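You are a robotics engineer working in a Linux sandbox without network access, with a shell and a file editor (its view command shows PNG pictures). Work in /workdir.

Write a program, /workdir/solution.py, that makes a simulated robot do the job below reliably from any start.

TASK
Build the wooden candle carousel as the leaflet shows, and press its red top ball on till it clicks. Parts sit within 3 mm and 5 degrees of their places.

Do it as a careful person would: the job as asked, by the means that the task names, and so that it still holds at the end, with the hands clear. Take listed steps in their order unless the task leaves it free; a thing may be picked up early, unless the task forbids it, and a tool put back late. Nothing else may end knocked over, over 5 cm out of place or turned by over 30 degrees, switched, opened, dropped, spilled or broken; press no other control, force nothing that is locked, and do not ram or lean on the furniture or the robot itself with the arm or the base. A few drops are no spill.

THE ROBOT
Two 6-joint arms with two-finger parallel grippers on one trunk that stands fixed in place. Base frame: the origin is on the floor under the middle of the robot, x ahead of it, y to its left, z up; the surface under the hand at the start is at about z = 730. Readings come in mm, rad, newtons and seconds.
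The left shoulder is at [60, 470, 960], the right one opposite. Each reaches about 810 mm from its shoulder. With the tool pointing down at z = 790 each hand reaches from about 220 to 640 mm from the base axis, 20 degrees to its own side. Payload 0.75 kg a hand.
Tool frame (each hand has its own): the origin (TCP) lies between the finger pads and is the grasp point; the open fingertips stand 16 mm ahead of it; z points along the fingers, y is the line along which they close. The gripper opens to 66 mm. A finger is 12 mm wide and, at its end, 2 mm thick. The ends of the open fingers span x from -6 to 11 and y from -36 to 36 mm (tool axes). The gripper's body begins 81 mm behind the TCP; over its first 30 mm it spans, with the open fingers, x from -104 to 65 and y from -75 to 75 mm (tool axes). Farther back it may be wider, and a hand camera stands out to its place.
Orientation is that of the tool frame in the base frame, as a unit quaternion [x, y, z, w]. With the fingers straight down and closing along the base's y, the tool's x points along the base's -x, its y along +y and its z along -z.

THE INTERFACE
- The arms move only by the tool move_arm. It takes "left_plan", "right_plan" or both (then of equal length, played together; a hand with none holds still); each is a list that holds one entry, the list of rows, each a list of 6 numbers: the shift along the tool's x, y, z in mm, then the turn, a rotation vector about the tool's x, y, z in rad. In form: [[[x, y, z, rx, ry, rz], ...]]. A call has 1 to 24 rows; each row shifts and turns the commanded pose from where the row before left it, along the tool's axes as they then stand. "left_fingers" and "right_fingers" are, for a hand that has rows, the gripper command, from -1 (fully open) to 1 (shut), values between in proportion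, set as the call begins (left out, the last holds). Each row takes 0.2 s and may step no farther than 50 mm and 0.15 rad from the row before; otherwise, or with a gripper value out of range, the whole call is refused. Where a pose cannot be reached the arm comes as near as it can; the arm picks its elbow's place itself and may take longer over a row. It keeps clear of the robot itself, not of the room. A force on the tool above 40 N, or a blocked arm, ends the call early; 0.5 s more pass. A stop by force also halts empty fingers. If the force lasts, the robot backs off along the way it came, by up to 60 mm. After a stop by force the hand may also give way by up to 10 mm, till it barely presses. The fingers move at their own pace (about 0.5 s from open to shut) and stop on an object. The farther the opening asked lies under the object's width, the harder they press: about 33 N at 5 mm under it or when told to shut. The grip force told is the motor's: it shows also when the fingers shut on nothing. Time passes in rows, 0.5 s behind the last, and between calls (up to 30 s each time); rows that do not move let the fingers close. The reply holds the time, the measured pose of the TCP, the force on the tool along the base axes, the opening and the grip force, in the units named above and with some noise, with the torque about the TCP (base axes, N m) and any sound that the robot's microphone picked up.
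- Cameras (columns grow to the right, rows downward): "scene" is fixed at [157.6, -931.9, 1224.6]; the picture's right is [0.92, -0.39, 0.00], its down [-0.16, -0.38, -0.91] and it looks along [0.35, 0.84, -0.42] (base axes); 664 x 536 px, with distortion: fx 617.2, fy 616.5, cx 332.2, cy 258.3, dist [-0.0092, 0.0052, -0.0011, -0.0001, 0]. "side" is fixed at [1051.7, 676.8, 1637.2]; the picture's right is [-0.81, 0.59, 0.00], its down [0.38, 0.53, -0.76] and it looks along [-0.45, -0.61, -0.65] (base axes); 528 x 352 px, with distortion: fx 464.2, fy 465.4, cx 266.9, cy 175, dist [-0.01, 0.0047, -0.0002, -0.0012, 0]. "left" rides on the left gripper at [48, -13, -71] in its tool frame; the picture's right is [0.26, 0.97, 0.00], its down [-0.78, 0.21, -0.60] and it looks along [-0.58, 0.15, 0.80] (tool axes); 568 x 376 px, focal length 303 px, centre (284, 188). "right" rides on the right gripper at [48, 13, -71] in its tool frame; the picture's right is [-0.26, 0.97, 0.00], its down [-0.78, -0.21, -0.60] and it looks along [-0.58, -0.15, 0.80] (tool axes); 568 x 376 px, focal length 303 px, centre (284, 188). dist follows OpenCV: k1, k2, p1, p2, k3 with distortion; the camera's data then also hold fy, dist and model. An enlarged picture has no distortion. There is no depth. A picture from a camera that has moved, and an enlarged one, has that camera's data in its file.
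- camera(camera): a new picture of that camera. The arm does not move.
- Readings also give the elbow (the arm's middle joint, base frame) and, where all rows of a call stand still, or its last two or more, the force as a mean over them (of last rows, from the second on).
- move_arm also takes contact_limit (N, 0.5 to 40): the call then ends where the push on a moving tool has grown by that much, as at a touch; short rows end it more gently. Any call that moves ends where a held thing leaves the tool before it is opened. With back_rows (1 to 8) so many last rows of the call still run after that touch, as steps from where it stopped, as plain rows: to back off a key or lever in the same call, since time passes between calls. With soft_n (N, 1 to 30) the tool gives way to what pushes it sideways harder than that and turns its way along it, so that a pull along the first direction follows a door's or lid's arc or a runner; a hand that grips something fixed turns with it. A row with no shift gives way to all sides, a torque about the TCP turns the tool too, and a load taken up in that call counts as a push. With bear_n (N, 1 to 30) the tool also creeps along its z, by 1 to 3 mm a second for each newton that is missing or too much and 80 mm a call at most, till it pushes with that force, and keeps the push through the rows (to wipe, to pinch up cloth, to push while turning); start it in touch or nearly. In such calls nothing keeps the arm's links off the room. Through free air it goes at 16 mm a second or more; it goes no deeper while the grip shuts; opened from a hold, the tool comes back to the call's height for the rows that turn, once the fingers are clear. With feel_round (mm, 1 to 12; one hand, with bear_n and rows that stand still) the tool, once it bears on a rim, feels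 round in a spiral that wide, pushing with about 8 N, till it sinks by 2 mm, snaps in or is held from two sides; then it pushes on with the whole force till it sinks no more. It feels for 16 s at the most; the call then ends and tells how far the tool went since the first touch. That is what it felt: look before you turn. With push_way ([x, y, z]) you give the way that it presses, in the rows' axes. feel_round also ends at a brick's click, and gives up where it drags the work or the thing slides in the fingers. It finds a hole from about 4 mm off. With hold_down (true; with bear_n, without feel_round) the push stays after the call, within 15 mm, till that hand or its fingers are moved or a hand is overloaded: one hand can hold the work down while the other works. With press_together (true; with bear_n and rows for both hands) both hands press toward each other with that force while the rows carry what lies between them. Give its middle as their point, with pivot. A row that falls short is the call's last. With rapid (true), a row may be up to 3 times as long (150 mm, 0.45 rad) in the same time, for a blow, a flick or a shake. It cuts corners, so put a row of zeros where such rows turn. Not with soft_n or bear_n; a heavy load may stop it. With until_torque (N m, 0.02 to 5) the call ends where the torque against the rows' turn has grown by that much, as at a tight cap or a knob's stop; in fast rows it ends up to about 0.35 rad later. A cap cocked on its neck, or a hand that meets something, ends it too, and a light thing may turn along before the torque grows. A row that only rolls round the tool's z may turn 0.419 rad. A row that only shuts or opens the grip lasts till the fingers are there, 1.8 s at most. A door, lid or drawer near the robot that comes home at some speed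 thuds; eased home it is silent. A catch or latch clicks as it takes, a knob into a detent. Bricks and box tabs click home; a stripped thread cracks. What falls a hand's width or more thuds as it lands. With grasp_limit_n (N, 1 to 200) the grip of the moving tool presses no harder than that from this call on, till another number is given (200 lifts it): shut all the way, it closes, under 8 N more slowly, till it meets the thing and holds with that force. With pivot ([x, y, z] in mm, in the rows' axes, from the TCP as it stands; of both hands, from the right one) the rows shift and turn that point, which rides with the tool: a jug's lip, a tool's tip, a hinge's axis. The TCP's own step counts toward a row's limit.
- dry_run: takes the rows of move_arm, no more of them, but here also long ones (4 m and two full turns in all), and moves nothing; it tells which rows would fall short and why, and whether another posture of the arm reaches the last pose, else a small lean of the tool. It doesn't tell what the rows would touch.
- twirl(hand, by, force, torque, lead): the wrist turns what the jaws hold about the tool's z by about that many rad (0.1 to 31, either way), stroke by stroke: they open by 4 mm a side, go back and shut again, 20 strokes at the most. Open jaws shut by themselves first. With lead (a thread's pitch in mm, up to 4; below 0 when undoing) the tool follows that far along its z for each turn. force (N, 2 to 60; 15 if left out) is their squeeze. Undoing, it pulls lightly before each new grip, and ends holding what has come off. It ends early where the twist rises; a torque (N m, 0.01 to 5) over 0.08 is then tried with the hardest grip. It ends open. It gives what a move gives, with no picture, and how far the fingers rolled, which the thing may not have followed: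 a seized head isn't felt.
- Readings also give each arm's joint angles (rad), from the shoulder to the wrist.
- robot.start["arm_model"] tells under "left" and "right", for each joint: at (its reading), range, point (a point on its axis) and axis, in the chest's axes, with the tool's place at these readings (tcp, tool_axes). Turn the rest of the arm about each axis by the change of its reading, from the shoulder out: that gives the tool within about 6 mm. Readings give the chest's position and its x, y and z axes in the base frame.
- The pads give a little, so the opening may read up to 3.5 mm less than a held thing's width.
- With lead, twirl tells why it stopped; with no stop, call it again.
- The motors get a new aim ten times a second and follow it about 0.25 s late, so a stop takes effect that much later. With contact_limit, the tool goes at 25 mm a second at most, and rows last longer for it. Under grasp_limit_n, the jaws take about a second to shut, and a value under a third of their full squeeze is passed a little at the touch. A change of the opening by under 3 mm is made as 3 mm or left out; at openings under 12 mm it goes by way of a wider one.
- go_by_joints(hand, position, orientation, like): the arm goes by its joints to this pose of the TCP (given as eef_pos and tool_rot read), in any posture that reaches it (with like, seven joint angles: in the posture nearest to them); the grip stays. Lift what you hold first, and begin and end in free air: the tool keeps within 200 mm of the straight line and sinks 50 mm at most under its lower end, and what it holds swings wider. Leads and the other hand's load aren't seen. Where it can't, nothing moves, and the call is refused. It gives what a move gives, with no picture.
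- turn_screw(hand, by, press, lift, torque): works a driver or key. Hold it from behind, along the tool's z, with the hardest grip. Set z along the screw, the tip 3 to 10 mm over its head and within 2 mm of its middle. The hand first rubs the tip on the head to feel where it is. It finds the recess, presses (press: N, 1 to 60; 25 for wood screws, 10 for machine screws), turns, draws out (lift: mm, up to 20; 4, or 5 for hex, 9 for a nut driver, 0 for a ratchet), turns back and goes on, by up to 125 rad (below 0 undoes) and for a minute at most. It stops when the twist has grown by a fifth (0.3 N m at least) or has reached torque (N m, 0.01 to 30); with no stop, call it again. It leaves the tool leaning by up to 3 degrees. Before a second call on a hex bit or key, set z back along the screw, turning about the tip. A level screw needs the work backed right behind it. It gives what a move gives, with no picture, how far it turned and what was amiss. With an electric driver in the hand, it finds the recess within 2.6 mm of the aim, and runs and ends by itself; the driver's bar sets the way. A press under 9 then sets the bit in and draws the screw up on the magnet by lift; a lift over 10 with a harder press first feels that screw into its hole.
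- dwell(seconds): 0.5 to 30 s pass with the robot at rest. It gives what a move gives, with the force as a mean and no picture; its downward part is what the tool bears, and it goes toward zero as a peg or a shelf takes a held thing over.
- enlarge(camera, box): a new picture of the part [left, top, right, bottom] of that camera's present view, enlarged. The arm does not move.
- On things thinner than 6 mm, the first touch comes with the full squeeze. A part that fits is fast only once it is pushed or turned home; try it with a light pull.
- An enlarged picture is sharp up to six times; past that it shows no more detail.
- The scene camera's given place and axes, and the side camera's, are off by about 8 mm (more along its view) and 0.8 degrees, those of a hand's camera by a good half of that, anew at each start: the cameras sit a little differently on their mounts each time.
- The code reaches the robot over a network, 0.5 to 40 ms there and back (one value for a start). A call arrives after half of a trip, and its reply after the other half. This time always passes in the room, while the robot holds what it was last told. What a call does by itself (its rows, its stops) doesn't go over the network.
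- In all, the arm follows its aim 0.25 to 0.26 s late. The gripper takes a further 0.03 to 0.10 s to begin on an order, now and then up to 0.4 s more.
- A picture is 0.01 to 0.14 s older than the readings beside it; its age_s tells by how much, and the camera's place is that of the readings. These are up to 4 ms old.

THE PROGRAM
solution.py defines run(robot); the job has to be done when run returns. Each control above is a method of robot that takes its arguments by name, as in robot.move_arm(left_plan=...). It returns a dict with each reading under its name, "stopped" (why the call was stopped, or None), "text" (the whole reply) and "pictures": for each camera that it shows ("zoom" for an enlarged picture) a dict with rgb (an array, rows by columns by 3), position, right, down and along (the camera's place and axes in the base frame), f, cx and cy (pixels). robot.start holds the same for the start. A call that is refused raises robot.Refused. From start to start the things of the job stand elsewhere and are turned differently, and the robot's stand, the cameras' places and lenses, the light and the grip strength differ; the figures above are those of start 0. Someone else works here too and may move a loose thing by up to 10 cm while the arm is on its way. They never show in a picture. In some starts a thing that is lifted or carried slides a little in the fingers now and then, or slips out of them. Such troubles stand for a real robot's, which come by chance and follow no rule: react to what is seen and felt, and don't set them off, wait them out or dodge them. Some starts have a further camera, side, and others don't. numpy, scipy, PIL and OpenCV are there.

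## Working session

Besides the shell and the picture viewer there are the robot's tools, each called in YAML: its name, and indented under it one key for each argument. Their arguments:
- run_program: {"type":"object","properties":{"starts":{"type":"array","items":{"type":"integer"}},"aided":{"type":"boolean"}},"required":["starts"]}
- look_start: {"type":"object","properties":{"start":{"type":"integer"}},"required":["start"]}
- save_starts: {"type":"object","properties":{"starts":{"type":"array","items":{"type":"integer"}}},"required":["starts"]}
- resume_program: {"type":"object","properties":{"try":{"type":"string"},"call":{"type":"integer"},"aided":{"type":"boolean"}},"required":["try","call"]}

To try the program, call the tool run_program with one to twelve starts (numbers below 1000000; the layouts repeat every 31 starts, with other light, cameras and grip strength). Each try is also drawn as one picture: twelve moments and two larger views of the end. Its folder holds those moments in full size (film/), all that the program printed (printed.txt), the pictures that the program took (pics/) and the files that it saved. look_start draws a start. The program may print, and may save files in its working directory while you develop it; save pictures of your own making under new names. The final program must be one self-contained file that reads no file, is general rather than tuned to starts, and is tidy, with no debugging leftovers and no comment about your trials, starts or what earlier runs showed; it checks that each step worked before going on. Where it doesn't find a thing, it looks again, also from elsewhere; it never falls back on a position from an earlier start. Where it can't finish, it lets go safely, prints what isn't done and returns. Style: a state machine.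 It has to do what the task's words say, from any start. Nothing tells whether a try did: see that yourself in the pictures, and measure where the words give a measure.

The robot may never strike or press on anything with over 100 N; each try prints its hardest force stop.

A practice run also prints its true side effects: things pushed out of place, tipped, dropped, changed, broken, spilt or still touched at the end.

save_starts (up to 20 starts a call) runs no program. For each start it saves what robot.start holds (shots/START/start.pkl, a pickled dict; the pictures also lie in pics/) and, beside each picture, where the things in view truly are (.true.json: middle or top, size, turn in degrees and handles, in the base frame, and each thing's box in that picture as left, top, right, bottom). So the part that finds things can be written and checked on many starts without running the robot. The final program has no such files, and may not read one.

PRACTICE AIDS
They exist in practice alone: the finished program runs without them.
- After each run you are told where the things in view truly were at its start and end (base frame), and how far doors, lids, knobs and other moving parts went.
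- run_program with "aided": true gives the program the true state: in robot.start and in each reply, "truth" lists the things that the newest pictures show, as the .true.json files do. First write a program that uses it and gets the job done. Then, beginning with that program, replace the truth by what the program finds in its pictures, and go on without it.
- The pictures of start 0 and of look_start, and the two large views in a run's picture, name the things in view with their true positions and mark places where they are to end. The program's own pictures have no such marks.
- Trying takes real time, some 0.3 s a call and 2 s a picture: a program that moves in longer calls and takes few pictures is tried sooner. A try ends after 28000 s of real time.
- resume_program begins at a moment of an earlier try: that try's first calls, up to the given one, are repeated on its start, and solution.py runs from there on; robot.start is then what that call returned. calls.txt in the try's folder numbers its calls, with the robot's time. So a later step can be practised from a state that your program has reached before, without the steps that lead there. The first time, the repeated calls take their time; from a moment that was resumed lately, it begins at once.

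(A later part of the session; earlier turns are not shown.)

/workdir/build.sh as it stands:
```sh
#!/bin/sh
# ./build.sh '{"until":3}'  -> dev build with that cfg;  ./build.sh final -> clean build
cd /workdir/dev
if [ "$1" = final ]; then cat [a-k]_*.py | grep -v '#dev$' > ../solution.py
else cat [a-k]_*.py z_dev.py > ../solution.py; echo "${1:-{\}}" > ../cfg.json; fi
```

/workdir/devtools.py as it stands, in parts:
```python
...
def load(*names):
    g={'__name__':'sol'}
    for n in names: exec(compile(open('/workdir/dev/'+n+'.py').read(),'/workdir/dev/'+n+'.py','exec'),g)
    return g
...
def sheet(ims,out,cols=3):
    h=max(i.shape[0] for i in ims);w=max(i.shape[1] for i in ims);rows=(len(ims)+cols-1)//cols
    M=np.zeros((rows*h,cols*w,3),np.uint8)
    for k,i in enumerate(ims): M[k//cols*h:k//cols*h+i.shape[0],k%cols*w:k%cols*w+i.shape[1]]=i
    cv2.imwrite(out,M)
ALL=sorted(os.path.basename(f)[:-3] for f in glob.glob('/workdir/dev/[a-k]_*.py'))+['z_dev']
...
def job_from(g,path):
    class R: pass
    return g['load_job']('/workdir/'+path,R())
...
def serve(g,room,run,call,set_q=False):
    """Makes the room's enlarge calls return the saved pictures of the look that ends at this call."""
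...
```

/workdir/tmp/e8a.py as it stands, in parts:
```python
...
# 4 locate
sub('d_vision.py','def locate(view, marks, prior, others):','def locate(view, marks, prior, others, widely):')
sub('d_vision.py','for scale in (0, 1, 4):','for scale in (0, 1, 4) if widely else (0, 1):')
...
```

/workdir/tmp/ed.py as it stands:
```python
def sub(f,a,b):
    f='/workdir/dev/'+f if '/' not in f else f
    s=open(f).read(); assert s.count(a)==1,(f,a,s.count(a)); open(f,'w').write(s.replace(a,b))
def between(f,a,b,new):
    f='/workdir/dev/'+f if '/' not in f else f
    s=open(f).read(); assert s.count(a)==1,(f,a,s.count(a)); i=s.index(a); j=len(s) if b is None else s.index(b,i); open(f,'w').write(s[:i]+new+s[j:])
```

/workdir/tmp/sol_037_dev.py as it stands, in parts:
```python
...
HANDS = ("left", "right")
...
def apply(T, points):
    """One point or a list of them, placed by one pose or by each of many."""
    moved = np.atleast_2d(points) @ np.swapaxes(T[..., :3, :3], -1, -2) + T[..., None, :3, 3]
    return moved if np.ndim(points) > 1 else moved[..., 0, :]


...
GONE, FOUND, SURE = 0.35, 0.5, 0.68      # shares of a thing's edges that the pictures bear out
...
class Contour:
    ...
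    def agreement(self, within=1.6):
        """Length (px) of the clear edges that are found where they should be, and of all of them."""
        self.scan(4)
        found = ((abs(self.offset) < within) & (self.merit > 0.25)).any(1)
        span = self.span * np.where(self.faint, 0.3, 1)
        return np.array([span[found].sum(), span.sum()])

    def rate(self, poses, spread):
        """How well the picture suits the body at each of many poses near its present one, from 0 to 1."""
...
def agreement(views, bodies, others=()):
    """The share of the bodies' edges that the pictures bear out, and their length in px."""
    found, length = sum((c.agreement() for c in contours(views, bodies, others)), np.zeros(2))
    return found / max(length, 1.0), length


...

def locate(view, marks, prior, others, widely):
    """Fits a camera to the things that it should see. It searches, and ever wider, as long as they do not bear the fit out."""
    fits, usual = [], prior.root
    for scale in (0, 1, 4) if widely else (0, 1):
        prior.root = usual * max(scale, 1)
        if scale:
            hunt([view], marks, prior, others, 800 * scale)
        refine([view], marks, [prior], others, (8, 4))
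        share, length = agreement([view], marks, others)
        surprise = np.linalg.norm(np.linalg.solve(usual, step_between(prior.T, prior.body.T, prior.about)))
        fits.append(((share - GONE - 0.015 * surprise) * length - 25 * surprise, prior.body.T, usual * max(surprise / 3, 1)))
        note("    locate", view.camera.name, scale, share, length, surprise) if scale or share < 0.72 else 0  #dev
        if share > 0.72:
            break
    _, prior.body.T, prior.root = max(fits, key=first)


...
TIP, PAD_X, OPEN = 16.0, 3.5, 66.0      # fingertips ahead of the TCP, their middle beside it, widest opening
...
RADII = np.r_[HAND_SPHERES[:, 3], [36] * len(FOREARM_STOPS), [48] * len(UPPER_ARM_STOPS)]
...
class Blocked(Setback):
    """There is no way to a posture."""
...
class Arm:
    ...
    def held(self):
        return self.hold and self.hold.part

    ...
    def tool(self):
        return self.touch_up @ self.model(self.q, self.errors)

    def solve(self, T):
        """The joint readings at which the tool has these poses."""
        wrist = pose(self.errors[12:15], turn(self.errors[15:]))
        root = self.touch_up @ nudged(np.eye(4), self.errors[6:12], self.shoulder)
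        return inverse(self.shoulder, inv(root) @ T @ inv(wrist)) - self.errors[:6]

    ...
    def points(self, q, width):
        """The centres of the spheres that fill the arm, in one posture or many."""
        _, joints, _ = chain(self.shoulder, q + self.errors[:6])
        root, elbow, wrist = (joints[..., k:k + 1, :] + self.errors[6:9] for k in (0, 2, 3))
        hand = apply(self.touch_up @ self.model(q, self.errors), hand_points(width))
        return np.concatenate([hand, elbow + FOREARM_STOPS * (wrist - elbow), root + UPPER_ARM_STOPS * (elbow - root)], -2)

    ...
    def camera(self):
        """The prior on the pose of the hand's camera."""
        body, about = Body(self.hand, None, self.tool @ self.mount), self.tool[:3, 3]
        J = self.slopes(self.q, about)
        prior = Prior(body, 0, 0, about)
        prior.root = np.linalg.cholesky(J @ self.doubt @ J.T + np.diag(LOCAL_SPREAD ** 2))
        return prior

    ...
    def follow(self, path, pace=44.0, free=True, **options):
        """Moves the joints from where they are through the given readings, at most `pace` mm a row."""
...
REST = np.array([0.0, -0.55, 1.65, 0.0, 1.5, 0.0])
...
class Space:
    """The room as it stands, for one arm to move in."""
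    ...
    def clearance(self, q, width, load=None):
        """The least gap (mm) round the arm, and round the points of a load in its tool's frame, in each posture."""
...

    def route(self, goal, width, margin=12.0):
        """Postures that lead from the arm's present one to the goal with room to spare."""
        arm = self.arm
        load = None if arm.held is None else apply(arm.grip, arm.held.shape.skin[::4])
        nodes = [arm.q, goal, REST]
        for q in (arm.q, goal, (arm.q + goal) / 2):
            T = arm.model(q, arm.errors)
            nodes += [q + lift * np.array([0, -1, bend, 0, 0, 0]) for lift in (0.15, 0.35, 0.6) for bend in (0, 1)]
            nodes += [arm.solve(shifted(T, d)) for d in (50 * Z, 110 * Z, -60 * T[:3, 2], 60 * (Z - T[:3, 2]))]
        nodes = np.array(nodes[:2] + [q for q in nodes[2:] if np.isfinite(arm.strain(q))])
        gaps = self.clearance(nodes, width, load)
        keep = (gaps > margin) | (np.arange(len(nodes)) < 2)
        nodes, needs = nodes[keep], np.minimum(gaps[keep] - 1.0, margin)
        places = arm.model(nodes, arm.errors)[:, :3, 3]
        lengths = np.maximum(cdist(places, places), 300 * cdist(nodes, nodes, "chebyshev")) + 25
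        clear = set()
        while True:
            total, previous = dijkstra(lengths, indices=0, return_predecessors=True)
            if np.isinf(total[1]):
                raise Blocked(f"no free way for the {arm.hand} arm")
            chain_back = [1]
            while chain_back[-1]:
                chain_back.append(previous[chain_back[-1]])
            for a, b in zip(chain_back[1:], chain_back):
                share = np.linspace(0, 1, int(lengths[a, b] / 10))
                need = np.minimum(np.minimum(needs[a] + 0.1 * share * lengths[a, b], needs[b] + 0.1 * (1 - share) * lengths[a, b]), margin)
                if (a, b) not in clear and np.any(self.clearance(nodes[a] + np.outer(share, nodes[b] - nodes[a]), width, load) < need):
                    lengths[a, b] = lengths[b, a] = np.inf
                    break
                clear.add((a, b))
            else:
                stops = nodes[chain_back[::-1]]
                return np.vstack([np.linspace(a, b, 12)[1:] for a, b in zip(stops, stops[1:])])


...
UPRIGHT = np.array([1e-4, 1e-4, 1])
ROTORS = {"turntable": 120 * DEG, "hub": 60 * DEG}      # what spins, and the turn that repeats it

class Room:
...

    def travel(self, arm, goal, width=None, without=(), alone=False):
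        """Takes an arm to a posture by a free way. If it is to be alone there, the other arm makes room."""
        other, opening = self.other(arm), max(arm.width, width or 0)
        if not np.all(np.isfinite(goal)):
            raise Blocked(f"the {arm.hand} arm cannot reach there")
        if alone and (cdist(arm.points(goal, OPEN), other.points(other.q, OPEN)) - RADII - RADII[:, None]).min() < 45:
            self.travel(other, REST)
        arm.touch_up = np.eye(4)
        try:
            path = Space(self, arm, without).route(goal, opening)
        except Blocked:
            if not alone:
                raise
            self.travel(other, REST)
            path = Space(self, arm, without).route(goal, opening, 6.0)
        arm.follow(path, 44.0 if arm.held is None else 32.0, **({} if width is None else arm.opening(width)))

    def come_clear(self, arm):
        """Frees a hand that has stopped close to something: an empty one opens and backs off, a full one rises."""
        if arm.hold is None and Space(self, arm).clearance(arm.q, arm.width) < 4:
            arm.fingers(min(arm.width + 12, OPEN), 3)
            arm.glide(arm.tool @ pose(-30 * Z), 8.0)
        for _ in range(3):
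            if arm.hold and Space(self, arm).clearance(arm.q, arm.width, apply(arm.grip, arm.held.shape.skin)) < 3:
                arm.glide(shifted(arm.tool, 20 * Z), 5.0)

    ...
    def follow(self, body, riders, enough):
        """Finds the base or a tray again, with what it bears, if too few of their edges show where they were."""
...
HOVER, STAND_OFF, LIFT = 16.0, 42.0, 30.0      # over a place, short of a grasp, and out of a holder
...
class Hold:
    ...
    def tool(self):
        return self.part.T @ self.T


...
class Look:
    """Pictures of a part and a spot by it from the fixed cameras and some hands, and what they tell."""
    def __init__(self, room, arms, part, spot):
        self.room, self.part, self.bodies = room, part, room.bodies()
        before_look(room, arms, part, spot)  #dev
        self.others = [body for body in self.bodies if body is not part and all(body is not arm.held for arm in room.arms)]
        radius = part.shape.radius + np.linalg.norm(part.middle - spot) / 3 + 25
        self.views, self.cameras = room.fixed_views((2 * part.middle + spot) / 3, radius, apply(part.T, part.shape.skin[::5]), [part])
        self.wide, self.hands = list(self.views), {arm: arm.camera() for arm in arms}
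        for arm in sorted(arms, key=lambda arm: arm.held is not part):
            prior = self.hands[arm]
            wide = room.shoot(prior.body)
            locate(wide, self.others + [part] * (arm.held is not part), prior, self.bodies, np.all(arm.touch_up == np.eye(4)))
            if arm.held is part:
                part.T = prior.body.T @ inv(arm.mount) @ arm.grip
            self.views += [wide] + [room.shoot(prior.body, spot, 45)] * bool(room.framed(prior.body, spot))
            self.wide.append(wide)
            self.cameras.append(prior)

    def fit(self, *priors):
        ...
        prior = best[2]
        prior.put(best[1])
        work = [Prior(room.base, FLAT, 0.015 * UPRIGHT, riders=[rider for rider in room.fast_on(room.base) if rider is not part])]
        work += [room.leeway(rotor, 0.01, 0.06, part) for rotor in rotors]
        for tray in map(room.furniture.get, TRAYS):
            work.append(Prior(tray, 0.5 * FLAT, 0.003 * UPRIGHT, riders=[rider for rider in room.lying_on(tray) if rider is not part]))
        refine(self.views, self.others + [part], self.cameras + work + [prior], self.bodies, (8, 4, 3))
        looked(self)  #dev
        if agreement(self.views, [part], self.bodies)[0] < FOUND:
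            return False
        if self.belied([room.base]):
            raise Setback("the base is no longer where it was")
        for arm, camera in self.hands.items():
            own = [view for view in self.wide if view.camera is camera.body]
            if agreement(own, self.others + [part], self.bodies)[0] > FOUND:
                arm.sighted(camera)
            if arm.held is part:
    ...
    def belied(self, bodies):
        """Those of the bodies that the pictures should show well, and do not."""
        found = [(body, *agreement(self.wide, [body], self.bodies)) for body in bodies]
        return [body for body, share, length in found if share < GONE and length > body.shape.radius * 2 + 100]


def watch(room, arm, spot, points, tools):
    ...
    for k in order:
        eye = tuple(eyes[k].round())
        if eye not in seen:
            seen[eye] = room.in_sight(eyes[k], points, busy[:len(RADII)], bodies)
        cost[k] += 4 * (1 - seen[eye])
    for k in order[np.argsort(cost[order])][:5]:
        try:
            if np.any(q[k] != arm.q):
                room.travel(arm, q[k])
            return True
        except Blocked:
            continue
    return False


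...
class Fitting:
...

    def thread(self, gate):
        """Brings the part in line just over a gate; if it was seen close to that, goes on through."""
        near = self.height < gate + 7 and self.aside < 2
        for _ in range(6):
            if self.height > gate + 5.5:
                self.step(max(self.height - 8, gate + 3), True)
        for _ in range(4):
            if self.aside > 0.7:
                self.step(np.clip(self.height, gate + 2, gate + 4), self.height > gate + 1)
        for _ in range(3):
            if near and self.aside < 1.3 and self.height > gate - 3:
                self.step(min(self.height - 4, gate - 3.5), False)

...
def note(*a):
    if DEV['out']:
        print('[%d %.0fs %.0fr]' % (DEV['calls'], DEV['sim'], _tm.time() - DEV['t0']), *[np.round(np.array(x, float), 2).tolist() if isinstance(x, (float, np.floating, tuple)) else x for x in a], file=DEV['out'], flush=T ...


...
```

```bash
cd /workdir/tmp && cat ed.py && cat > e30.py <<'E'
from ed import *
sub('j_skill', "if agreement(self.views, [part], self.bodies)[0] < FOUND:", "if agreement(self.views, prior.group, self.bodies)[0] < FOUND:")
sub('j_skill', '''        """Those of the bodies that the pictures should show well, and do not."""
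        found = [(body, *agreement(self.wide, [body], self.bodies)) for body in bodies]
        return [body for body, share, length in found if share < GONE and length > body.shape.radius * 2 + 100]
''', '''        """Those of the bodies that the pictures should show well, and that none of them does."""
        gone = []
        for body in bodies:
            shares, lengths = np.array([agreement([view], [body], self.bodies) for view in self.wide]).T
            if lengths.sum() > body.shape.radius * 2 + 100 and shares @ lengths < GONE * lengths.sum():
                gone += [body] * bool(np.all(shares[lengths > 100] < SURE))
        return gone
''')
sub('d_vision', '''def locate(view, marks, prior, others, widely):
    """Fits a camera to the things that it should see. It searches, and ever wider, as long as they do not bear the fit out."""
    fits, usual = [], prior.root
    for scale in (0, 1, 4) if widely else (0, 1):
''', '''def locate(view, marks, prior, others, trusted):
    """Fits a camera to the things that it should see. It searches, and ever wider, as long as they do not bear the fit out.

    A camera whose place is trusted is searched for widely only if many edges speak against that place."""
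    fits, usual = [], prior.root
    for scale in (0, 1, 4):
''')
sub('d_vision', "        if share > 0.72:\n", "        if share > 0.72 or scale and trusted and (share > 0.6 or length < 800):\n")
sub('j_skill', "np.all(arm.touch_up == np.eye(4)))", "np.any(arm.touch_up != np.eye(4)))")
sub('f_space', '''    def route(self, goal, width, margin=12.0):
        """Postures that lead from the arm's present one to the goal with room to spare."""
''', '''    def route(self, goal, width, margin, widening):
        """Postures that lead from the arm's present one to the goal with a margin (mm), or None.

        From an end that is tighter than the margin, the gap has to widen at least at the given rate."""
''')
sub('f_space', '''                raise Blocked(f"no free way for the {arm.hand} arm")
''', '''                return None
''')
sub('f_space', '''                share = np.linspace(0, 1, int(lengths[a, b] / 10))
                need = np.minimum(np.minimum(needs[a] + 0.1 * share * lengths[a, b], needs[b] + 0.1 * (1 - share) * lengths[a, b]), margin)
''', '''                share, gain = np.linspace(0, 1, int(lengths[a, b] / 10)), widening * lengths[a, b]
                need = np.minimum(np.minimum(needs[a] + share * gain, needs[b] + (1 - share) * gain), margin)
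''')
between('g_room', '    def travel(self', '    def come_clear', '''    def travel(self, arm, goal, width=None, alone=False, ways=WAYS):
        """Takes an arm to a posture by the widest way that is free. If it is to be alone there, the other arm makes room."""
        other, opening = self.other(arm), max(arm.width, width or 0)
        if not np.all(np.isfinite(goal)):
            raise Blocked(f"the {arm.hand} arm cannot reach there")
        if alone and (cdist(arm.points(goal, OPEN), other.points(other.q, OPEN)) - RADII - RADII[:, None]).min() < 45:
            self.travel(other, REST)
        arm.touch_up = np.eye(4)
        for margin, widening, pace in ways:
            path = Space(self, arm).route(goal, opening, margin, widening)
            if path is not None:
                note("narrow way", margin) if margin < 12 else 0  #dev
                return arm.follow(path, min(pace, 32.0) if arm.hold else pace, **({} if width is None else arm.opening(width)))
            if alone and abs(other.q - REST).max() > 0.1:
                self.travel(other, REST)
        raise Blocked(f"no free way for the {arm.hand} arm")

''')
sub('g_room', '''ROTORS = {''', '''WAYS = [(12, 0.1, 44.0), (12, 0.1, 44.0), (6, 0.1, 36.0), (5, 0.01, 18.0)]     # to travel: margin, widening and pace
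ROTORS = {''')
sub('j_skill', "room.travel(arm, q[k])\n            return True", "room.travel(arm, q[k], ways=WAYS[:1])\n            return True")
sub('j_skill', '''        for _ in range(4):
            if self.aside > 0.7:
''', '''        for _ in range(4):
            if self.aside > self.slack(gate):
''')
sub('j_skill', "if near and self.aside < 1.3 and self.height > gate - 3:", "if near and self.aside < self.slack(gate) + 0.6 and self.height > gate - 3:")
sub('j_skill', '''    def thread(self, gate):''', '''    def slack(self, gate):
        """How far aside the part may be at a gate: more once it has begun to enter."""
        return 0.7 if self.height > gate - 1.5 else 1.4

    def thread(self, gate):''')
E
python3 e30.py; cd ..; grep -n "WAYS" dev/*.py | cut -c1-150
```

```text
def sub(f,a,b):
    f='/workdir/dev/'+f if '/' not in f else f
    s=open(f).read(); assert s.count(a)==1,(f,a,s.count(a)); open(f,'w').write(s.replace(a,b))
def between(f,a,b,new):
    f='/workdir/dev/'+f if '/' not in f else f
    s=open(f).read(); assert s.count(a)==1,(f,a,s.count(a)); i=s.index(a); j=len(s) if b is None else s.index(b,i); open(f,'w').write(s[:i]+new+s[j:])Traceback (most recent call last):
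  File "/workdir/tmp/e30.py", line 2, in <module>
    sub('j_skill', "if agreement(self.views, [part], self.bodies)[0] < FOUND:", "if agreement(self.views, prior.group, self.bodies)[0] < FOUND:")
    ~~~^^^^^^^^^^^^^^^^^^^^^^^^^^^^^^^^^^^^^^^^^^^^^^^^^^^^^^^^^^^^^^^^^^^^^^^^^^^^^^^^^^^^^^^^^^^^^^^^^^^^^^^^^^^^^^^^^^^^^^^^^^^^^^^^^^^^^^^^^^
  File "/workdir/tmp/ed.py", line 3, in sub
    s=open(f).read(); assert s.count(a)==1,(f,a,s.count(a)); open(f,'w').write(s.replace(a,b))
      ~~~~^^^
FileNotFoundError: [Errno 2] No such file or directory: '/workdir/dev/j_skill'
```

```bash
cd /workdir/tmp && sed -i "s/^sub('\([a-z]_[a-z]*\)'/sub('\1.py'/; s/^between('\([a-z]_[a-z]*\)'/between('\1.py'/; s/WAYS = \[(12, 0.1, 44.0), (12, 0.1, 44.0), /WAYS = [(12, 0.1, 44.0), /" e30.py && python3 e30.py; cd ..; grep -n "WAYS" dev/*.py | cut -c1-150
cat > tmp/r11.py <<'E'
from devtools import *
g=load(*ALL);globals().update({k:v for k,v in g.items() if k[0]!='_' and k not in('load','sheet','draw')})
job=job_from(g,'runs/037_start45/ck1162_fit.pkl');room=job.room;f=job.plan;arm=f.arm;room.other(arm).q=REST.copy()
top=f.place.depth+HOVER
goal=arm.solve(f.tool(top));arm.touch_up=np.eye(4);sp=Space(room,arm)
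load_=apply(arm.grip, arm.held.shape.skin[::4]);w=arm.width
for m,wd,p in WAYS:
    t=time.time();path=sp.route(goal,w,m,wd);print(m,time.time()-t,None if path is None else sp.clearance(path,w,load_).round(1))
E
./py tmp/r11.py
```

```text
dev/g_room.py:11:WAYS = [(12, 0.1, 44.0), (6, 0.1, 36.0), (5, 0.01, 18.0)]     # to travel: margin, widening and pace
dev/g_room.py:116:    def travel(self, arm, goal, width=None, alone=False, ways=WAYS):
dev/j_skill.py:131:                room.travel(arm, q[k], ways=WAYS[:1])
12 1.832380771636963 None
6 2.554640293121338 None
5 2.060880661010742 [ 3.3  3.7  4.2  4.7  4.7  4.8  5.1  5.4  5.9  6.5  7.1  6.7  6.5  6.4  6.4  6.6  6.9  6.6  6.4  6.7  7.5  8.7  5.4  5.1  6.  10.6 18.5 27.8 40.6 48.8 51.5 51.5 51.5 51.5 51.5 51.5 51.3 44.4 37.9 32.2 25.8 17.7 10.1
  6.9]
```

```bash
cd /workdir && grep -h "SETBACK" runs/0[23]*/log.txt | sed -E 's/^\[[^]]*\] //' | sort | uniq -c | sort -rn | head -30; grep -h " said " runs/0[23]*/log.txt | sed -E 's/^\[[^]]*\] //; s/[0-9.]+/N/g' | cut -c1-150 | sort | uniq -c | sort -rn | head
```

```text
      9 SETBACK the base is no longer where it was
      7 SETBACK the ball sticks in its holder
      7 SETBACK no free way for the right arm
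      7 SETBACK list index out of range
      4 SETBACK the vane had to be laid down
      3 SETBACK the hub is not turned as it should be
      2 SETBACK the tree is not in the right hand as it should be
      2 SETBACK the candle is not in the left hand as it should be
      2 SETBACK the ball does not go in
      2 SETBACK the ball does not click
      1 SETBACK the vane sticks in its holder
      1 SETBACK the vane is no longer where it was
      1 SETBACK the vane does not sit in its place
      1 SETBACK the tree had to be laid down
      1 SETBACK the tree does not go in
      1 SETBACK the right hand missed the vane
      1 SETBACK the right hand missed the tree
      1 SETBACK the right arm stopped: stopped in row 7 (right hand): the held thing left the tool; the commanded pose is now the measured one
      1 SETBACK the left arm stopped: stopped in row 6 (left hand): the held thing left the tool; the commanded pose is now the measured one
      1 SETBACK the left arm stopped: stopped in row 11 (left hand): the held thing left the tool; the commanded pose is now the measured one
      1 SETBACK the left arm cannot reach there
      1 SETBACK the candle had to be laid down
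      1 SETBACK the candle does not go in
      1 SETBACK no way to take the vane
      1 SETBACK no way to take the turntable
      1 SETBACK a frame is no longer where it was
      1 SETBACK a ball is no longer where it was
     10 said right ['heard: snap']
      2 said left ['heard: thud']
      1 said right ['stops so far: N, the hardest at N N', 'stopped in row N (right hand): the force on the tool passed its limit at N N (the readings are fro
      1 said right ['stopped in row N (right hand): the held thing left the tool; the commanded pose is now the measured one']
      1 said left ['stopped in row N (left hand): the held thing left the tool; the commanded pose is now the measured one']
      1 said left ['heard: thud, thud']
      1 said left ['heard: thud, thud', 'stopped in row N (left hand): the held thing left the tool; the commanded pose is now the measured one']
      1 said left ['heard: snap']
      1 said left ['heard: pop']
```

```bash
cd /workdir && ./build.sh '{"states":200}' && python3 -m py_compile solution.py && df -h /workdir | tail -1 && du -sh runs
```

```text
/dev/vda        252G  8.9G   73G  11% /
7.4G	runs
```

```bash
cd /workdir && grep -l "left the tool" runs/*/log.txt; for r in $(grep -l "left the tool" runs/*/log.txt); do echo "== $r"; grep -n -B6 -A14 "SETBACK.*left the tool" $r | grep -v "review\|locate" | cut -c1-170 | head -40; done
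```

```text
runs/032_start2/log.txt
runs/032_start5/log.txt
== runs/032_start2/log.txt
564-[1043 1272s 2628r] raised? 0.65 0.87 [-0.2  0.1 -0.6]
565-[1043 1272s 2628r] look hub 0.91 sc0.90/1458 ri0.92/1126 ri0.90/1600 low 0.14/140 ball sd [0.11, 0.24, 0.16]
566-[1044 1274s 2631r] ===== carry
567-[1044 1274s 2632r] carry 0.42 0.42 None
568-[1044 1274s 2632r] ===== fit
569-[1045 1278s 2636r] said right ['stopped in row 7 (right hand): the held thing left the tool; the commanded pose is now the measured one']
570:[1045 1278s 2636r] SETBACK the right arm stopped: stopped in row 7 (right hand): the held thing left the tool; the commanded pose is now the measured one
571-[1045 1278s 2636r] ===== recover
572-[1047 1280s 2638r] ===== search
== runs/032_start5/log.txt
589-[1115 1246s 2512r] raised? 0.26 0.57 [-1.4 -2.8  1.5]
590-[1115 1246s 2513r] look vane 0.88 si0.94/398 le0.83/533 le0.88/707 low 0.50/2443 rack tray sd [0.29, 0.41, 0.24]
591-[1116 1249s 2518r] ===== carry
592-[1116 1249s 2518r] carry 0.45 0.45 None
593-[1116 1249s 2518r] ===== fit
594-[1117 1253s 2526r] said left ['heard: thud, thud', 'stopped in row 11 (left hand): the held thing left the tool; the commanded pose is now the measured one']
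595:[1117 1253s 2526r] SETBACK the left arm stopped: stopped in row 11 (left hand): the held thing left the tool; the commanded pose is now the measured one
596-[1117 1253s 2526r] ===== recover
597-[1119 1256s 2529r] ===== search
--
636-[1194 1397s 2746r] look vane 0.54 sc0.82/725 si0.89/376 le0.79/441 le0.94/563 ri0.05/440 ri0.02/854 low 0.00/204 candle sd [0.35, 0.39, 0.24]
637-[1194 1397s 2746r] SETBACK the base is no longer where it was
638-[1194 1397s 2746r] ===== recover
639-[1195 1406s 2754r] ===== put_aside
640-[1200 1411s 2766r] look vane 0.31 sc0.30/973 si0.02/353 le0.44/395 le0.45/468 low 0.16/1485 base sd [0.44, 0.41, 0.33]
641-[1201 1414s 2771r] said left ['stopped in row 6 (left hand): the held thing left the tool; the commanded pose is now the measured one']
642:[1201 1414s 2771r] SETBACK the left arm stopped: stopped in row 6 (left hand): the held thing left the tool; the commanded pose is now the measured one
643-[1201 1414s 2771r] ===== recover
644-[1203 1416s 2773r] ===== search
```

run_program:
  starts: [4,6,10,16]

```text
start 4: the program ran to its end; ended at 580 s after 555 calls; force stops 0; side effects: cc frame is still touched; picture: runs/038_start4/film.png
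truly, at the start (base frame, mm): carousel base middle [485.0, -100.0, 744.0], turned -90.0 degrees; carousel turntable middle [672.0, -293.0, 820.0], turned 62.0 degrees; little fir tree middle [510.0, 107.0, 767.0], turned -90.0 degrees; turned post middle [420.0, -272.0, 811.0], turned -90.0 degrees; small red candle middle [355.0, -272.0, 773.0], turned -90.0 degrees; little fir tree middle [304.0, 201.0, 759.0], turned -35.0 degrees; turned post middle [420.0, -352.0, 811.0], turned -90.0 degrees; small red candle middle [355.0, -352.0, 773.0], turned -90.0 degrees; little fir tree middle [570.0, 80.0, 767.0], turned -90.0 degrees; turned post middle [420.0, -432.0, 811.0], turned -90.0 degrees; small red candle middle [355.0, -432.0, 773.0], turned -90.0 degrees; three-armed top frame middle [542.0, -300.0, 751.0], turned -90.0 degrees; vane hub middle [370.0, 80.0, 747.0], turned -90.0 degrees; wooden vane middle [350.0, 210.0, 756.0], turned -90.0 degrees; wooden vane middle [396.0, 210.0, 756.0], turned -90.0 degrees; wooden vane middle [442.0, 210.0, 756.0], turned -90.0 degrees
truly, at the end (base frame, mm): carousel base middle [485.0, -100.0, 744.0], turned -90.0 degrees; carousel turntable middle [485.0, -100.0, 838.0], turned 30.0 degrees; little fir tree middle [459.0, -100.0, 795.0], turned -136.0 degrees; turned post middle [457.0, -49.0, 821.0], turned 105.0 degrees; small red candle middle [355.0, -272.0, 773.0], turned -90.0 degrees; little fir tree middle [498.0, -122.0, 795.0], turned 2.0 degrees; turned post middle [456.0, -150.0, 820.0], turned -120.0 degrees; small red candle middle [355.0, -352.0, 773.0], turned -90.0 degrees; little fir tree middle [498.0, -77.0, 795.0], turned -167.0 degrees; turned post middle [543.0, -100.0, 820.0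], turned -121.0 degrees; small red candle middle [355.0, -432.0, 773.0], turned -90.0 degrees; three-armed top frame middle [372.0, -483.0, 1209.0], turned -149.0 degrees; vane hub middle [369.0, 81.0, 747.0], turned -90.0 degrees; wooden vane middle [350.0, 211.0, 756.0], turned -90.0 degrees; wooden vane middle [396.0, 211.0, 756.0], turned -90.0 degrees; wooden vane middle [442.0, 211.0, 756.0], turned -90.0 degrees
Could not clear the right hand: no room to lay the frame down
Stopped, as the base is no longer where it was. Not built in: frame, candle, candle, candle, hub, vane, vane, vane, vane, vane, vane, ball

start 6: the program ran to its end; ended at 1817 s after 1360 calls; force stops 0; side effects: none; picture: runs/038_start6/film.png
truly, at the start (base frame, mm): carousel base middle [435.0, -50.0, 744.0], turned -90.0 degrees; carousel turntable middle [506.0, -374.0, 829.0], turned -89.0 degrees; little fir tree middle [277.0, 136.0, 767.0], turned -73.0 degrees; turned post middle [369.0, -220.0, 811.0], turned -89.0 degrees; small red candle middle [304.0, -221.0, 773.0], turned -89.0 degrees; little fir tree middle [460.0, 102.0, 767.0], turned -90.0 degrees; turned post middle [370.0, -300.0, 811.0], turned -89.0 degrees; small red candle middle [305.0, -301.0, 773.0], turned -89.0 degrees; little fir tree middle [520.0, 130.0, 767.0], turned -90.0 degrees; turned post middle [371.0, -380.0, 811.0], turned -89.0 degrees; small red candle middle [306.0, -381.0, 773.0], turned -89.0 degrees; three-armed top frame middle [491.0, -247.0, 751.0], turned -89.0 degrees; vane hub middle [279.0, 66.0, 746.0], turned 152.0 degrees; wooden vane middle [300.0, 260.0, 756.0], turned -90.0 degrees; wooden vane middle [346.0, 260.0, 756.0], turned -90.0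 degrees; wooden vane middle [392.0, 260.0, 756.0], turned -90.0 degrees
truly, at the end (base frame, mm): carousel base middle [435.0, -50.0, 744.0], turned -91.0 degrees; carousel turntable middle [435.0, -50.0, 838.0], turned 29.0 degrees; little fir tree middle [448.0, -73.0, 795.0], turned -48.0 degrees; turned post middle [406.0, 0.0, 820.0], turned 90.0 degrees; small red candle middle [473.0, 15.0, 781.0], turned -129.0 degrees; little fir tree middle [409.0, -50.0, 795.0], turned -107.0 degrees; turned post middle [405.0, -100.0, 820.0], turned -121.0 degrees; small red candle middle [471.0, -116.0, 781.0], turned 174.0 degrees; little fir tree middle [448.0, -28.0, 795.0], turned 120.0 degrees; turned post middle [493.0, -51.0, 820.0], turned -107.0 degrees; small red candle middle [360.0, -50.0, 781.0], turned 65.0 degrees; three-armed top frame middle [449.0, -50.0, 888.0], turned -91.0 degrees; vane hub middle [435.0, -50.0, 911.0], turned 149.0 degrees; wooden vane middle [379.0, -17.0, 920.0], turned 149.0 degrees; wooden vane middle [434.0, -115.0, 920.0], turned -91.0 degrees; wooden vane middle [435.0, 15.0, 920.0], turned 89.0 degrees
The carousel is built, and its top ball has clicked on.

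start 10: the program ran to its end; ended at 1773 s after 1370 calls; force stops 0; side effects: none; picture: runs/038_start10/film.png
truly, at the start (base frame, mm): carousel base middle [485.0, -50.0, 744.0], turned -90.0 degrees; carousel turntable middle [555.0, -377.0, 829.0], turned -90.0 degrees; little fir tree middle [510.0, 157.0, 767.0], turned -90.0 degrees; turned post middle [420.0, -222.0, 811.0], turned -90.0 degrees; small red candle middle [355.0, -222.0, 773.0], turned -90.0 degrees; little fir tree middle [316.0, 148.0, 767.0], turned 17.0 degrees; turned post middle [420.0, -302.0, 811.0], turned -90.0 degrees; small red candle middle [355.0, -302.0, 773.0], turned -90.0 degrees; little fir tree middle [570.0, 130.0, 767.0], turned -90.0 degrees; turned post middle [420.0, -382.0, 811.0], turned -90.0 degrees; small red candle middle [355.0, -382.0, 773.0], turned -90.0 degrees; three-armed top frame middle [542.0, -250.0, 751.0], turned -90.0 degrees; vane hub middle [370.0, 130.0, 747.0], turned -90.0 degrees; wooden vane middle [350.0, 260.0, 756.0], turned -90.0 degrees; wooden vane middle [396.0, 260.0, 756.0], turned -90.0 degrees; wooden vane middle [442.0, 260.0, 756.0], turned -90.0 degrees
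truly, at the end (base frame, mm): carousel base middle [486.0, -51.0, 744.0], turned -91.0 degrees; carousel turntable middle [486.0, -52.0, 838.0], turned 149.0 degrees; little fir tree middle [498.0, -74.0, 795.0], turned 26.0 degrees; turned post middle [458.0, -1.0, 820.0], turned 118.0 degrees; small red candle middle [524.0, 13.0, 781.0], turned -137.0 degrees; little fir tree middle [500.0, -29.0, 795.0], turned 178.0 degrees; turned post middle [457.0, -101.0, 820.0], turned -120.0 degrees; small red candle middle [411.0, -51.0, 781.0], turned 53.0 degrees; little fir tree middle [460.0, -51.0, 795.0], turned -134.0 degrees; turned post middle [544.0, -52.0, 820.0], turned -120.0 degrees; small red candle middle [524.0, -117.0, 781.0], turned -124.0 degrees; three-armed top frame middle [501.0, -51.0, 888.0], turned -91.0 degrees; vane hub middle [486.0, -52.0, 911.0], turned -152.0 degrees; wooden vane middle [429.0, -82.0, 920.0], turned -152.0 degrees; wooden vane middle [484.0, -116.0, 920.0], turned -92.0 degrees; wooden vane middle [543.0, -21.0, 920.0], turned 28.0 degrees
The carousel is built, and its top ball has clicked on.

start 16: the program ran to its end; ended at 1814 s after 1337 calls; force stops 0; side effects: none; picture: runs/038_start16/film.png
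truly, at the start (base frame, mm): carousel base middle [435.0, -50.0, 744.0], turned -90.0 degrees; carousel turntable middle [567.0, -378.0, 828.0], turned -114.0 degrees; little fir tree middle [455.0, 342.0, 759.0], turned -55.0 degrees; turned post middle [371.0, -224.0, 811.0], turned -88.0 degrees; small red candle middle [306.0, -226.0, 773.0], turned -88.0 degrees; little fir tree middle [473.0, 97.0, 767.0], turned -91.0 degrees; turned post middle [373.0, -304.0, 811.0], turned -88.0 degrees; small red candle middle [308.0, -306.0, 773.0], turned -88.0 degrees; little fir tree middle [534.0, 124.0, 767.0], turned -91.0 degrees; turned post middle [375.0, -384.0, 811.0], turned -88.0 degrees; small red candle middle [310.0, -386.0, 773.0], turned -88.0 degrees; three-armed top frame middle [493.0, -249.0, 751.0], turned -88.0 degrees; vane hub middle [272.0, 109.0, 746.0], turned -127.0 degrees; wooden vane middle [316.0, 258.0, 756.0], turned -91.0 degrees; wooden vane middle [362.0, 257.0, 756.0], turned -91.0 degrees; wooden vane middle [408.0, 256.0, 756.0], turned -91.0 degrees
truly, at the end (base frame, mm): carousel base middle [435.0, -50.0, 744.0], turned -91.0 degrees; carousel turntable middle [435.0, -50.0, 838.0], turned 149.0 degrees; little fir tree middle [449.0, -28.0, 795.0], turned -70.0 degrees; turned post middle [493.0, -51.0, 820.0], turned 89.0 degrees; small red candle middle [474.0, 14.0, 781.0], turned -140.0 degrees; little fir tree middle [447.0, -73.0, 795.0], turned 27.0 degrees; turned post middle [407.0, 1.0, 820.0], turned 44.0 degrees; small red candle middle [472.0, -116.0, 781.0], turned 174.0 degrees; little fir tree middle [409.0, -50.0, 795.0], turned -121.0 degrees; turned post middle [406.0, -100.0, 820.0], turned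 -120.0 degrees; small red candle middle [360.0, -49.0, 781.0], turned 120.0 degrees; three-armed top frame middle [449.0, -50.0, 888.0], turned -91.0 degrees; vane hub middle [435.0, -50.0, 911.0], turned -92.0 degrees; wooden vane middle [490.0, -84.0, 920.0], turned -32.0 degrees; wooden vane middle [380.0, -16.0, 920.0], turned 148.0 degrees; wooden vane middle [492.0, -20.0, 920.0], turned 28.0 degrees
The carousel is built, and its top ball has clicked on.
```

```bash
cd /workdir && ./sm 038_start4 | grep -v '^    ' | cut -c1-260; V='XXXX' ./lg 038_start4 478 70
```

```text
038_start4
 0-126 219r turntable r-30(0.27) seen5 st10 push low0.83 [-0.2 0.0 0.5 0.0 -0.0 0.3] True
 126-172 83r tree l-45(1.61) seen3 st7 push low0.8 [0.3 -0.2 0.2 -0.0 0.0 -0.6] True
 172-211 66r tree l-45(2.49) seen3 st5 push low0.76 [-0.3 -0.3 0.2 0.1 0.1 0.2] True
 211-276 96r tree r-45(3.29) seen5 st19 push low0.86 [-0.3 0.0 0.1 0.1 0.1 -2.5] True
 276-364 144r post r45(0.58) seen5 st14 push low0.8 [0.1 -0.2 0.2 0.0 0.0 -0.3] True 293:EV turned -2.73 [(-0.08729105104518792)]
 364-418 99r post r-15(0.32) seen4 st9 push low0.87 [0.3 -0.1 0.0 0.0 -0.0 0.3] True
 418-513 148r post r30(0.37) seen10 st20 push low0.83 [0.1 -0.4 0.1 -0.1 -0.5 -0.5] True
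 513-555 61r frame r-30(2.52) seen0 st0 522:SETBACK the base is no longer where it was 527:SETBACK the base is no longer where it was 532:SETBACK the base is no longer where it was 535:SETBACK no room to lay the frame down 540:SETBACK the base is no longer whe
 total 580s 916r
479 look post 0.87 si0.88/400 ri0.76/308 ri0.92/901 le0.70/352 le0.92/705 low 0.48/170 ball sd [0.3 0.35 0.18]
479   seen [-0.1 -0.1 0.0 0.3 -0.2 0.2] 0.12 11.35 host tilt 0.0
480   step 6.1 2.59 10.64
485 look post 0.89 si0.87/396 ri0.78/309 ri0.89/1026 le0.89/392 le0.95/713 low 0.49/164 ball sd [0.3 0.34 0.18]
485   seen [2.3 2.0 -0.0 0.9 -0.7 0.0] 3.04 10.12 host tilt 0.0
486   step 11.6 1.31 11.71
487   step 11.71 0.61 12.37
492 look post 0.86 si0.86/408 ri0.74/300 ri0.90/907 le0.78/328 le0.88/674 low 0.45/180 ball sd [0.3 0.35 0.18]
492   seen [-0.8 -0.2 0.0 -0.1 -0.9 0.0] 0.78 12.54 host tilt 0.0
493   step 12.54 0.33 13.02
494   step 6.1 0.54 6.48
499 look post 0.86 si0.81/396 ri0.80/306 ri0.89/923 le0.81/340 le0.91/675 low 0.37/166 ball sd [0.29 0.34 0.19]
499   seen [-0.4 -0.0 0.0 -0.4 -0.7 -0.0] 0.43 6.08 host tilt 0.0
500   step 2.08 0.52 1.58
501   step -1.0 0.52 -0.21
506 look post 0.89 si0.94/392 ri0.81/302 ri0.91/867 le0.83/360 le0.90/764 low 0.35/150 ball sd [0.29 0.34 0.17]
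506   seen [-0.1 0.3 0.0 -0.4 -0.7 -0.4] 0.3 0.16 host tilt 0.0
513 look post 0.89 si0.89/581 le0.87/376 le0.92/673 ri0.79/480 ri0.92/1500 low 0.50/200 ball sd [0.25 0.28 0.14]
513 built [0.1 -0.4 0.1 -0.1 -0.5 -0.5] True
513 ===== choose
513 plan frame 2.52 right -30 0.0
513 ===== fetch
516 look frame 0.93 ri0.90/737 ri0.94/1317 low 0.80/956 stand tray sd [0.49 0.55 0.33]
518 at grasp [-0.9 -0.5 -0.6 0.0 -0.0 -0.1]
519 width 14.7 of 15.8
521     locate right 0 0.6 1457.82 0.67
521     locate right 1 0.59 1449.59 0.7
521     locate right 4 0.59 1470.43 0.94
522 look frame 0.90 ri0.87/689 ri0.93/833 low 0.18/320 base sd [0.5 0.54 0.33]
522 SETBACK the base is no longer where it was
522 ===== recover
525 follow base 0.76 [0.0 0.0 0.0 0.0 0.0 0.0]
526     locate right 0 0.59 1471.94 0.86
526     locate right 1 0.58 1447.13 0.79
526     locate right 4 0.58 1485.05 1.15
527 look frame 0.90 ri0.89/683 ri0.91/903 low 0.19/324 base sd [0.49 0.52 0.33]
527 SETBACK the base is no longer where it was
527 ===== recover
530 follow base 0.75 [-0.0 0.0 0.0 -0.0 0.0 0.0]
531     locate right 0 0.57 1471.42 0.96
531     locate right 1 0.58 1478.42 0.93
531     locate right 4 0.57 1490.47 1.15
532 look frame 0.90 ri0.91/688 ri0.90/907 low 0.21/324 base sd [0.49 0.53 0.34]
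532 SETBACK the base is no longer where it was
532 ===== recover
535 follow base 0.75 [0.0 0.0 0.0 -0.0 0.0 0.0]
535 ===== put_aside
535 SETBACK no room to lay the frame down
535 ===== recover
538 follow base 0.75 [0.0 0.0 0.0 -0.0 0.0 0.0]
539     locate right 0 0.59 1462.64 0.84
539     locate right 1 0.59 1451.9 0.83
539     locate right 4 0.6 1513.67 1.49
540 look frame 0.92 ri0.91/689 ri0.93/925 low 0.19/333 base sd [0.49 0.51 0.32]
540 SETBACK the base is no longer where it was
540 ===== recover
543 follow base 0.76 [0.0 -0.0 0.0 0.0 0.0 0.0]
544     locate right 0 0.58 1499.04 0.79
544     locate right 1 0.58 1499.04 0.79
544     locate right 4 0.58 1520.94 0.96
545 look frame 0.89 ri0.90/687 ri0.89/928 low 0.18/340 base sd [0.49 0.52 0.33]
545 SETBACK the base is no longer where it was
545 ===== recover
548 follow base 0.74 [-0.0 0.0 -0.0 0.0 -0.0 -0.0]
548 ===== put_aside
548 SETBACK no room to lay the frame down
548 ===== recover
551 follow base 0.75 [-0.0 0.0 -0.0 0.0 -0.0 -0.0]
552     locate right 0 0.59 1518.73 0.91
552     locate right 1 0.58 1541.22 0.9
```

```bash
cd /workdir && ./sm 038_start6 038_start10 038_start16 | grep -v '^    ' | cut -c1-230 | grep "SETBACK\|total\|start\|HO\|said\|seen[89]\|seen1[0-9]"; grep -h "narrow way" runs/038_*/log.txt
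```

```text
038_start6
 524-613 136r frame r-30(2.65) seen8 st21 push low0.88 [0.2 0.4 0.3 -0.0 0.0 0.1] True
 1321-1360 97r seen0 st0 1340:said right ['heard: snap']
 total 1818s 3158r
038_start10
 561-638 279r candle l-60(4.28) seen8 st13 push low0.88 [-0.5 -0.1 -0.2 0.1 0.2 0.0] True
 846-946 219r vane l-45(1.82) seen10 st27 push low0.68 [0.0 0.1 1.0 0.6 3.8 0.2] True
 1333-1370 95r seen0 st0 1348:said right ['heard: snap']
 total 1773s 3135r
038_start16
 458-540 123r frame r-30(2.81) seen8 st22 push low0.89 [-0.1 0.3 0.1 0.0 -0.1 0.4] True
 1224-1337 267r seen0 st0 1253:SETBACK the ball does not click 1315:said right ['heard: snap']
 total 1814s 3065r
[228 265s 404r] narrow way 6
```

View /workdir/runs/038_start4/look0522.jpg

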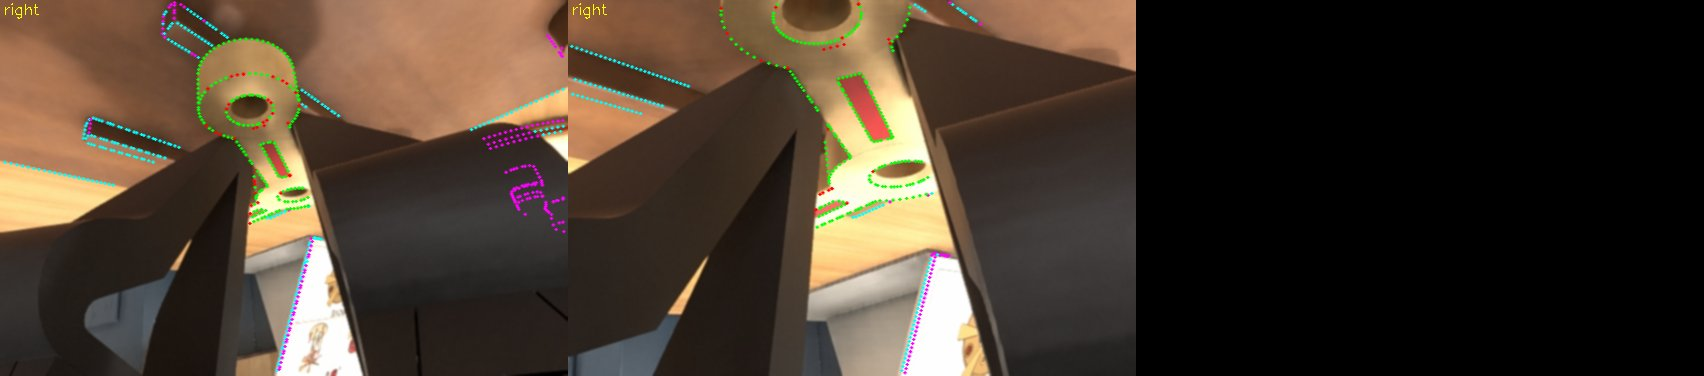

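```bash
cd /workdir && V='review\|locate' ./lg 038_start16 1224 70
```

```text
1224 look ball 0.85 sc0.85/288 le0.76/204 le0.89/346 ri0.83/164 ri0.85/446 low 0.77/359 hub sd [0.28 0.3 0.13]
1224 built [-0.3 0.5 -0.0 1.2 -0.6 -0.0] True
1224 ===== choose
1224 ===== press
1224 press plan 2.41
1231 look ball 0.86 sc0.88/285 si0.83/208 ri0.70/92 ri0.95/160 low 0.58/313 post sd [0.29 0.35 0.16]
1238 press 3 [-0.9 0.6 1.3 -0.3 0.6 -0.2]
1240 press 7 [-0.6 -0.2 1.0 -0.6 0.5 -0.2]
1242 press 11 [-0.6 0.1 1.1 -0.4 0.4 -0.2]
1244 press 15 [-0.5 0.3 0.9 -0.3 0.4 -0.3]
1246 press 19 [-0.5 -0.1 1.2 -0.4 0.1 -0.3]
1248 press 23 [-0.6 0.3 1.3 0.1 0.4 -0.6]
1250 press 27 [-0.1 0.6 0.9 0.5 0.4 -0.8]
1252 press 31 [-0.3 0.0 1.2 1.0 0.6 -1.2]
1253 SETBACK the ball does not click
1253 ===== recover
1254 ===== search
1259 follow base 0.82 [-0.0 0.0 0.0 0.0 0.0 0.0]
1261 follow stand tray 0.86 [0.0 0.0 0.0 0.0 0.0 -0.0]
1263 follow rack tray 0.97 [0.0 0.0 -0.0 0.0 0.0 0.0]
1297 missing []
1297 ===== choose
1297 ===== press
1297 press plan 2.42
1303 look ball 0.89 sc0.88/284 si0.88/208 ri0.83/92 ri0.94/175 low 0.76/268 post sd [0.28 0.34 0.16]
1307 press 3 [0.4 0.4 0.8 -0.3 -0.2 0.1]
1309 press 7 [0.5 -0.3 0.8 -0.1 -0.4 0.0]
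1311 press 11 [0.9 -0.3 0.7 -0.2 -0.5 0.0]
1313 press 15 [1.3 -0.8 0.5 -0.2 -0.6 -0.0]
1315 said right ['heard: snap']
1315 press 19 [1.5 -1.6 -0.5 -0.1 -0.7 -0.1]
1316 ===== choose
1316 ===== inspect
1335 ===== choose
1335 ===== finish
1337 end base [437.9 -47.9 730.0] tilt 0.0 head -0.0
1337 end post [58.0 0.3 18.6] tilt 0.0 head 179.9
1337 end post [-29.1 50.6 18.6] tilt 0.1 head 134.8
1337 end post [-29.3 -50.6 18.6] tilt 0.1 head -30.2
1337 end frame [-0.7 0.4 153.0] tilt 0.0 head 0.2
1337 end vane [15.1 -9.0 191.2] tilt 4.0 head -31.3
1337 end vane [-15.8 9.7 191.1] tilt 3.8 head 148.8
1337 end vane [15.1 8.8 191.1] tilt 3.9 head 29.0
1337 end vane [-0.5 -17.9 191.0] tilt 3.8 head -91.2
1337 end vane [-16.3 -8.3 191.1] tilt 3.8 head -151.1
1337 end vane [-0.2 18.2 191.1] tilt 3.9 head 88.8
1337 end tree [12.0 -22.6 35.8] tilt 0.3 head 118.5
1337 end tree [-26.4 0.2 35.9] tilt 0.3 head -30.7
1337 end candle [37.9 65.3 15.6] tilt 0.2 head -49.4
1337 end candle [37.4 -65.1 15.8] tilt 0.3 head -95.0
1337 end candle [-74.9 0.3 15.9] tilt 0.3 head -154.8
1337 end turntable [-0.3 0.1 18.1] tilt 0.2 head 177.9
1337 end tree [13.2 22.2 36.0] tilt 0.2 head -17.2
1337 end hub [-0.7 -0.2 172.1] tilt 0.6 head 28.5
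1337 end ball [-0.2 0.7 190.4] tilt 2.0 head -31.3
```

```bash
cd /workdir && ls runs/038_start4/lk05*.pkl | head -3; cat > tmp/s20.py <<'E'
from devtools import *
import re
g=load(*ALL);globals().update({k:v for k,v in g.items() if k[0]!='_' and k not in('load','sheet','draw')})
ims=[]
for run,lk in [('038_start4',520),('038_start4',514),('038_start4',None),('038_start6',None),('038_start10',None),('038_start16',None)]:
    lks=sorted(int(f[-8:-4]) for f in glob.glob(f'runs/{run}/lk*.pkl'));looks=sorted(int(f[-8:-4]) for f in glob.glob(f'runs/{run}/look*.jpg'))
    if lk is None:
        lk={'038_start4':lks[1],'038_start6':lks[14],'038_start10':lks[-25],'038_start16':lks[-3]}[run]
    end=[l for l in looks if l>lk][0]
    job=job_from(g,f'runs/{run}/lk{lk:04d}.pkl');room=job.room
    serve(g,room,run,end)
    look=Look(room,*job.look_args)
    v=[v for v in look.wide if v.camera.name in HANDS][0]
    im=np.clip(v.rgb*1.5,0,255).astype(np.uint8)[...,::-1].copy()
    m=(v.screen<150).astype(np.uint8)
    cv2.drawContours(im,cv2.findContours(m,cv2.RETR_LIST,cv2.CHAIN_APPROX_NONE)[0],-1,(0,255,0),1)
    arm=[a for a in room.arms if a.hand==v.camera.name][0]
    cv2.putText(im,f'{run} {lk} {arm.hand} w{arm.width:.0f} {arm.mount[:3,3].round()}',(3,14),0,0.5,(0,255,255),1)
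    ims.append(im)
sheet(ims,'tmp/m.jpg',3)
E
./py tmp/s20.py
```

```text
runs/038_start4/lk0501.pkl
runs/038_start4/lk0508.pkl
runs/038_start4/lk0514.pkl
```

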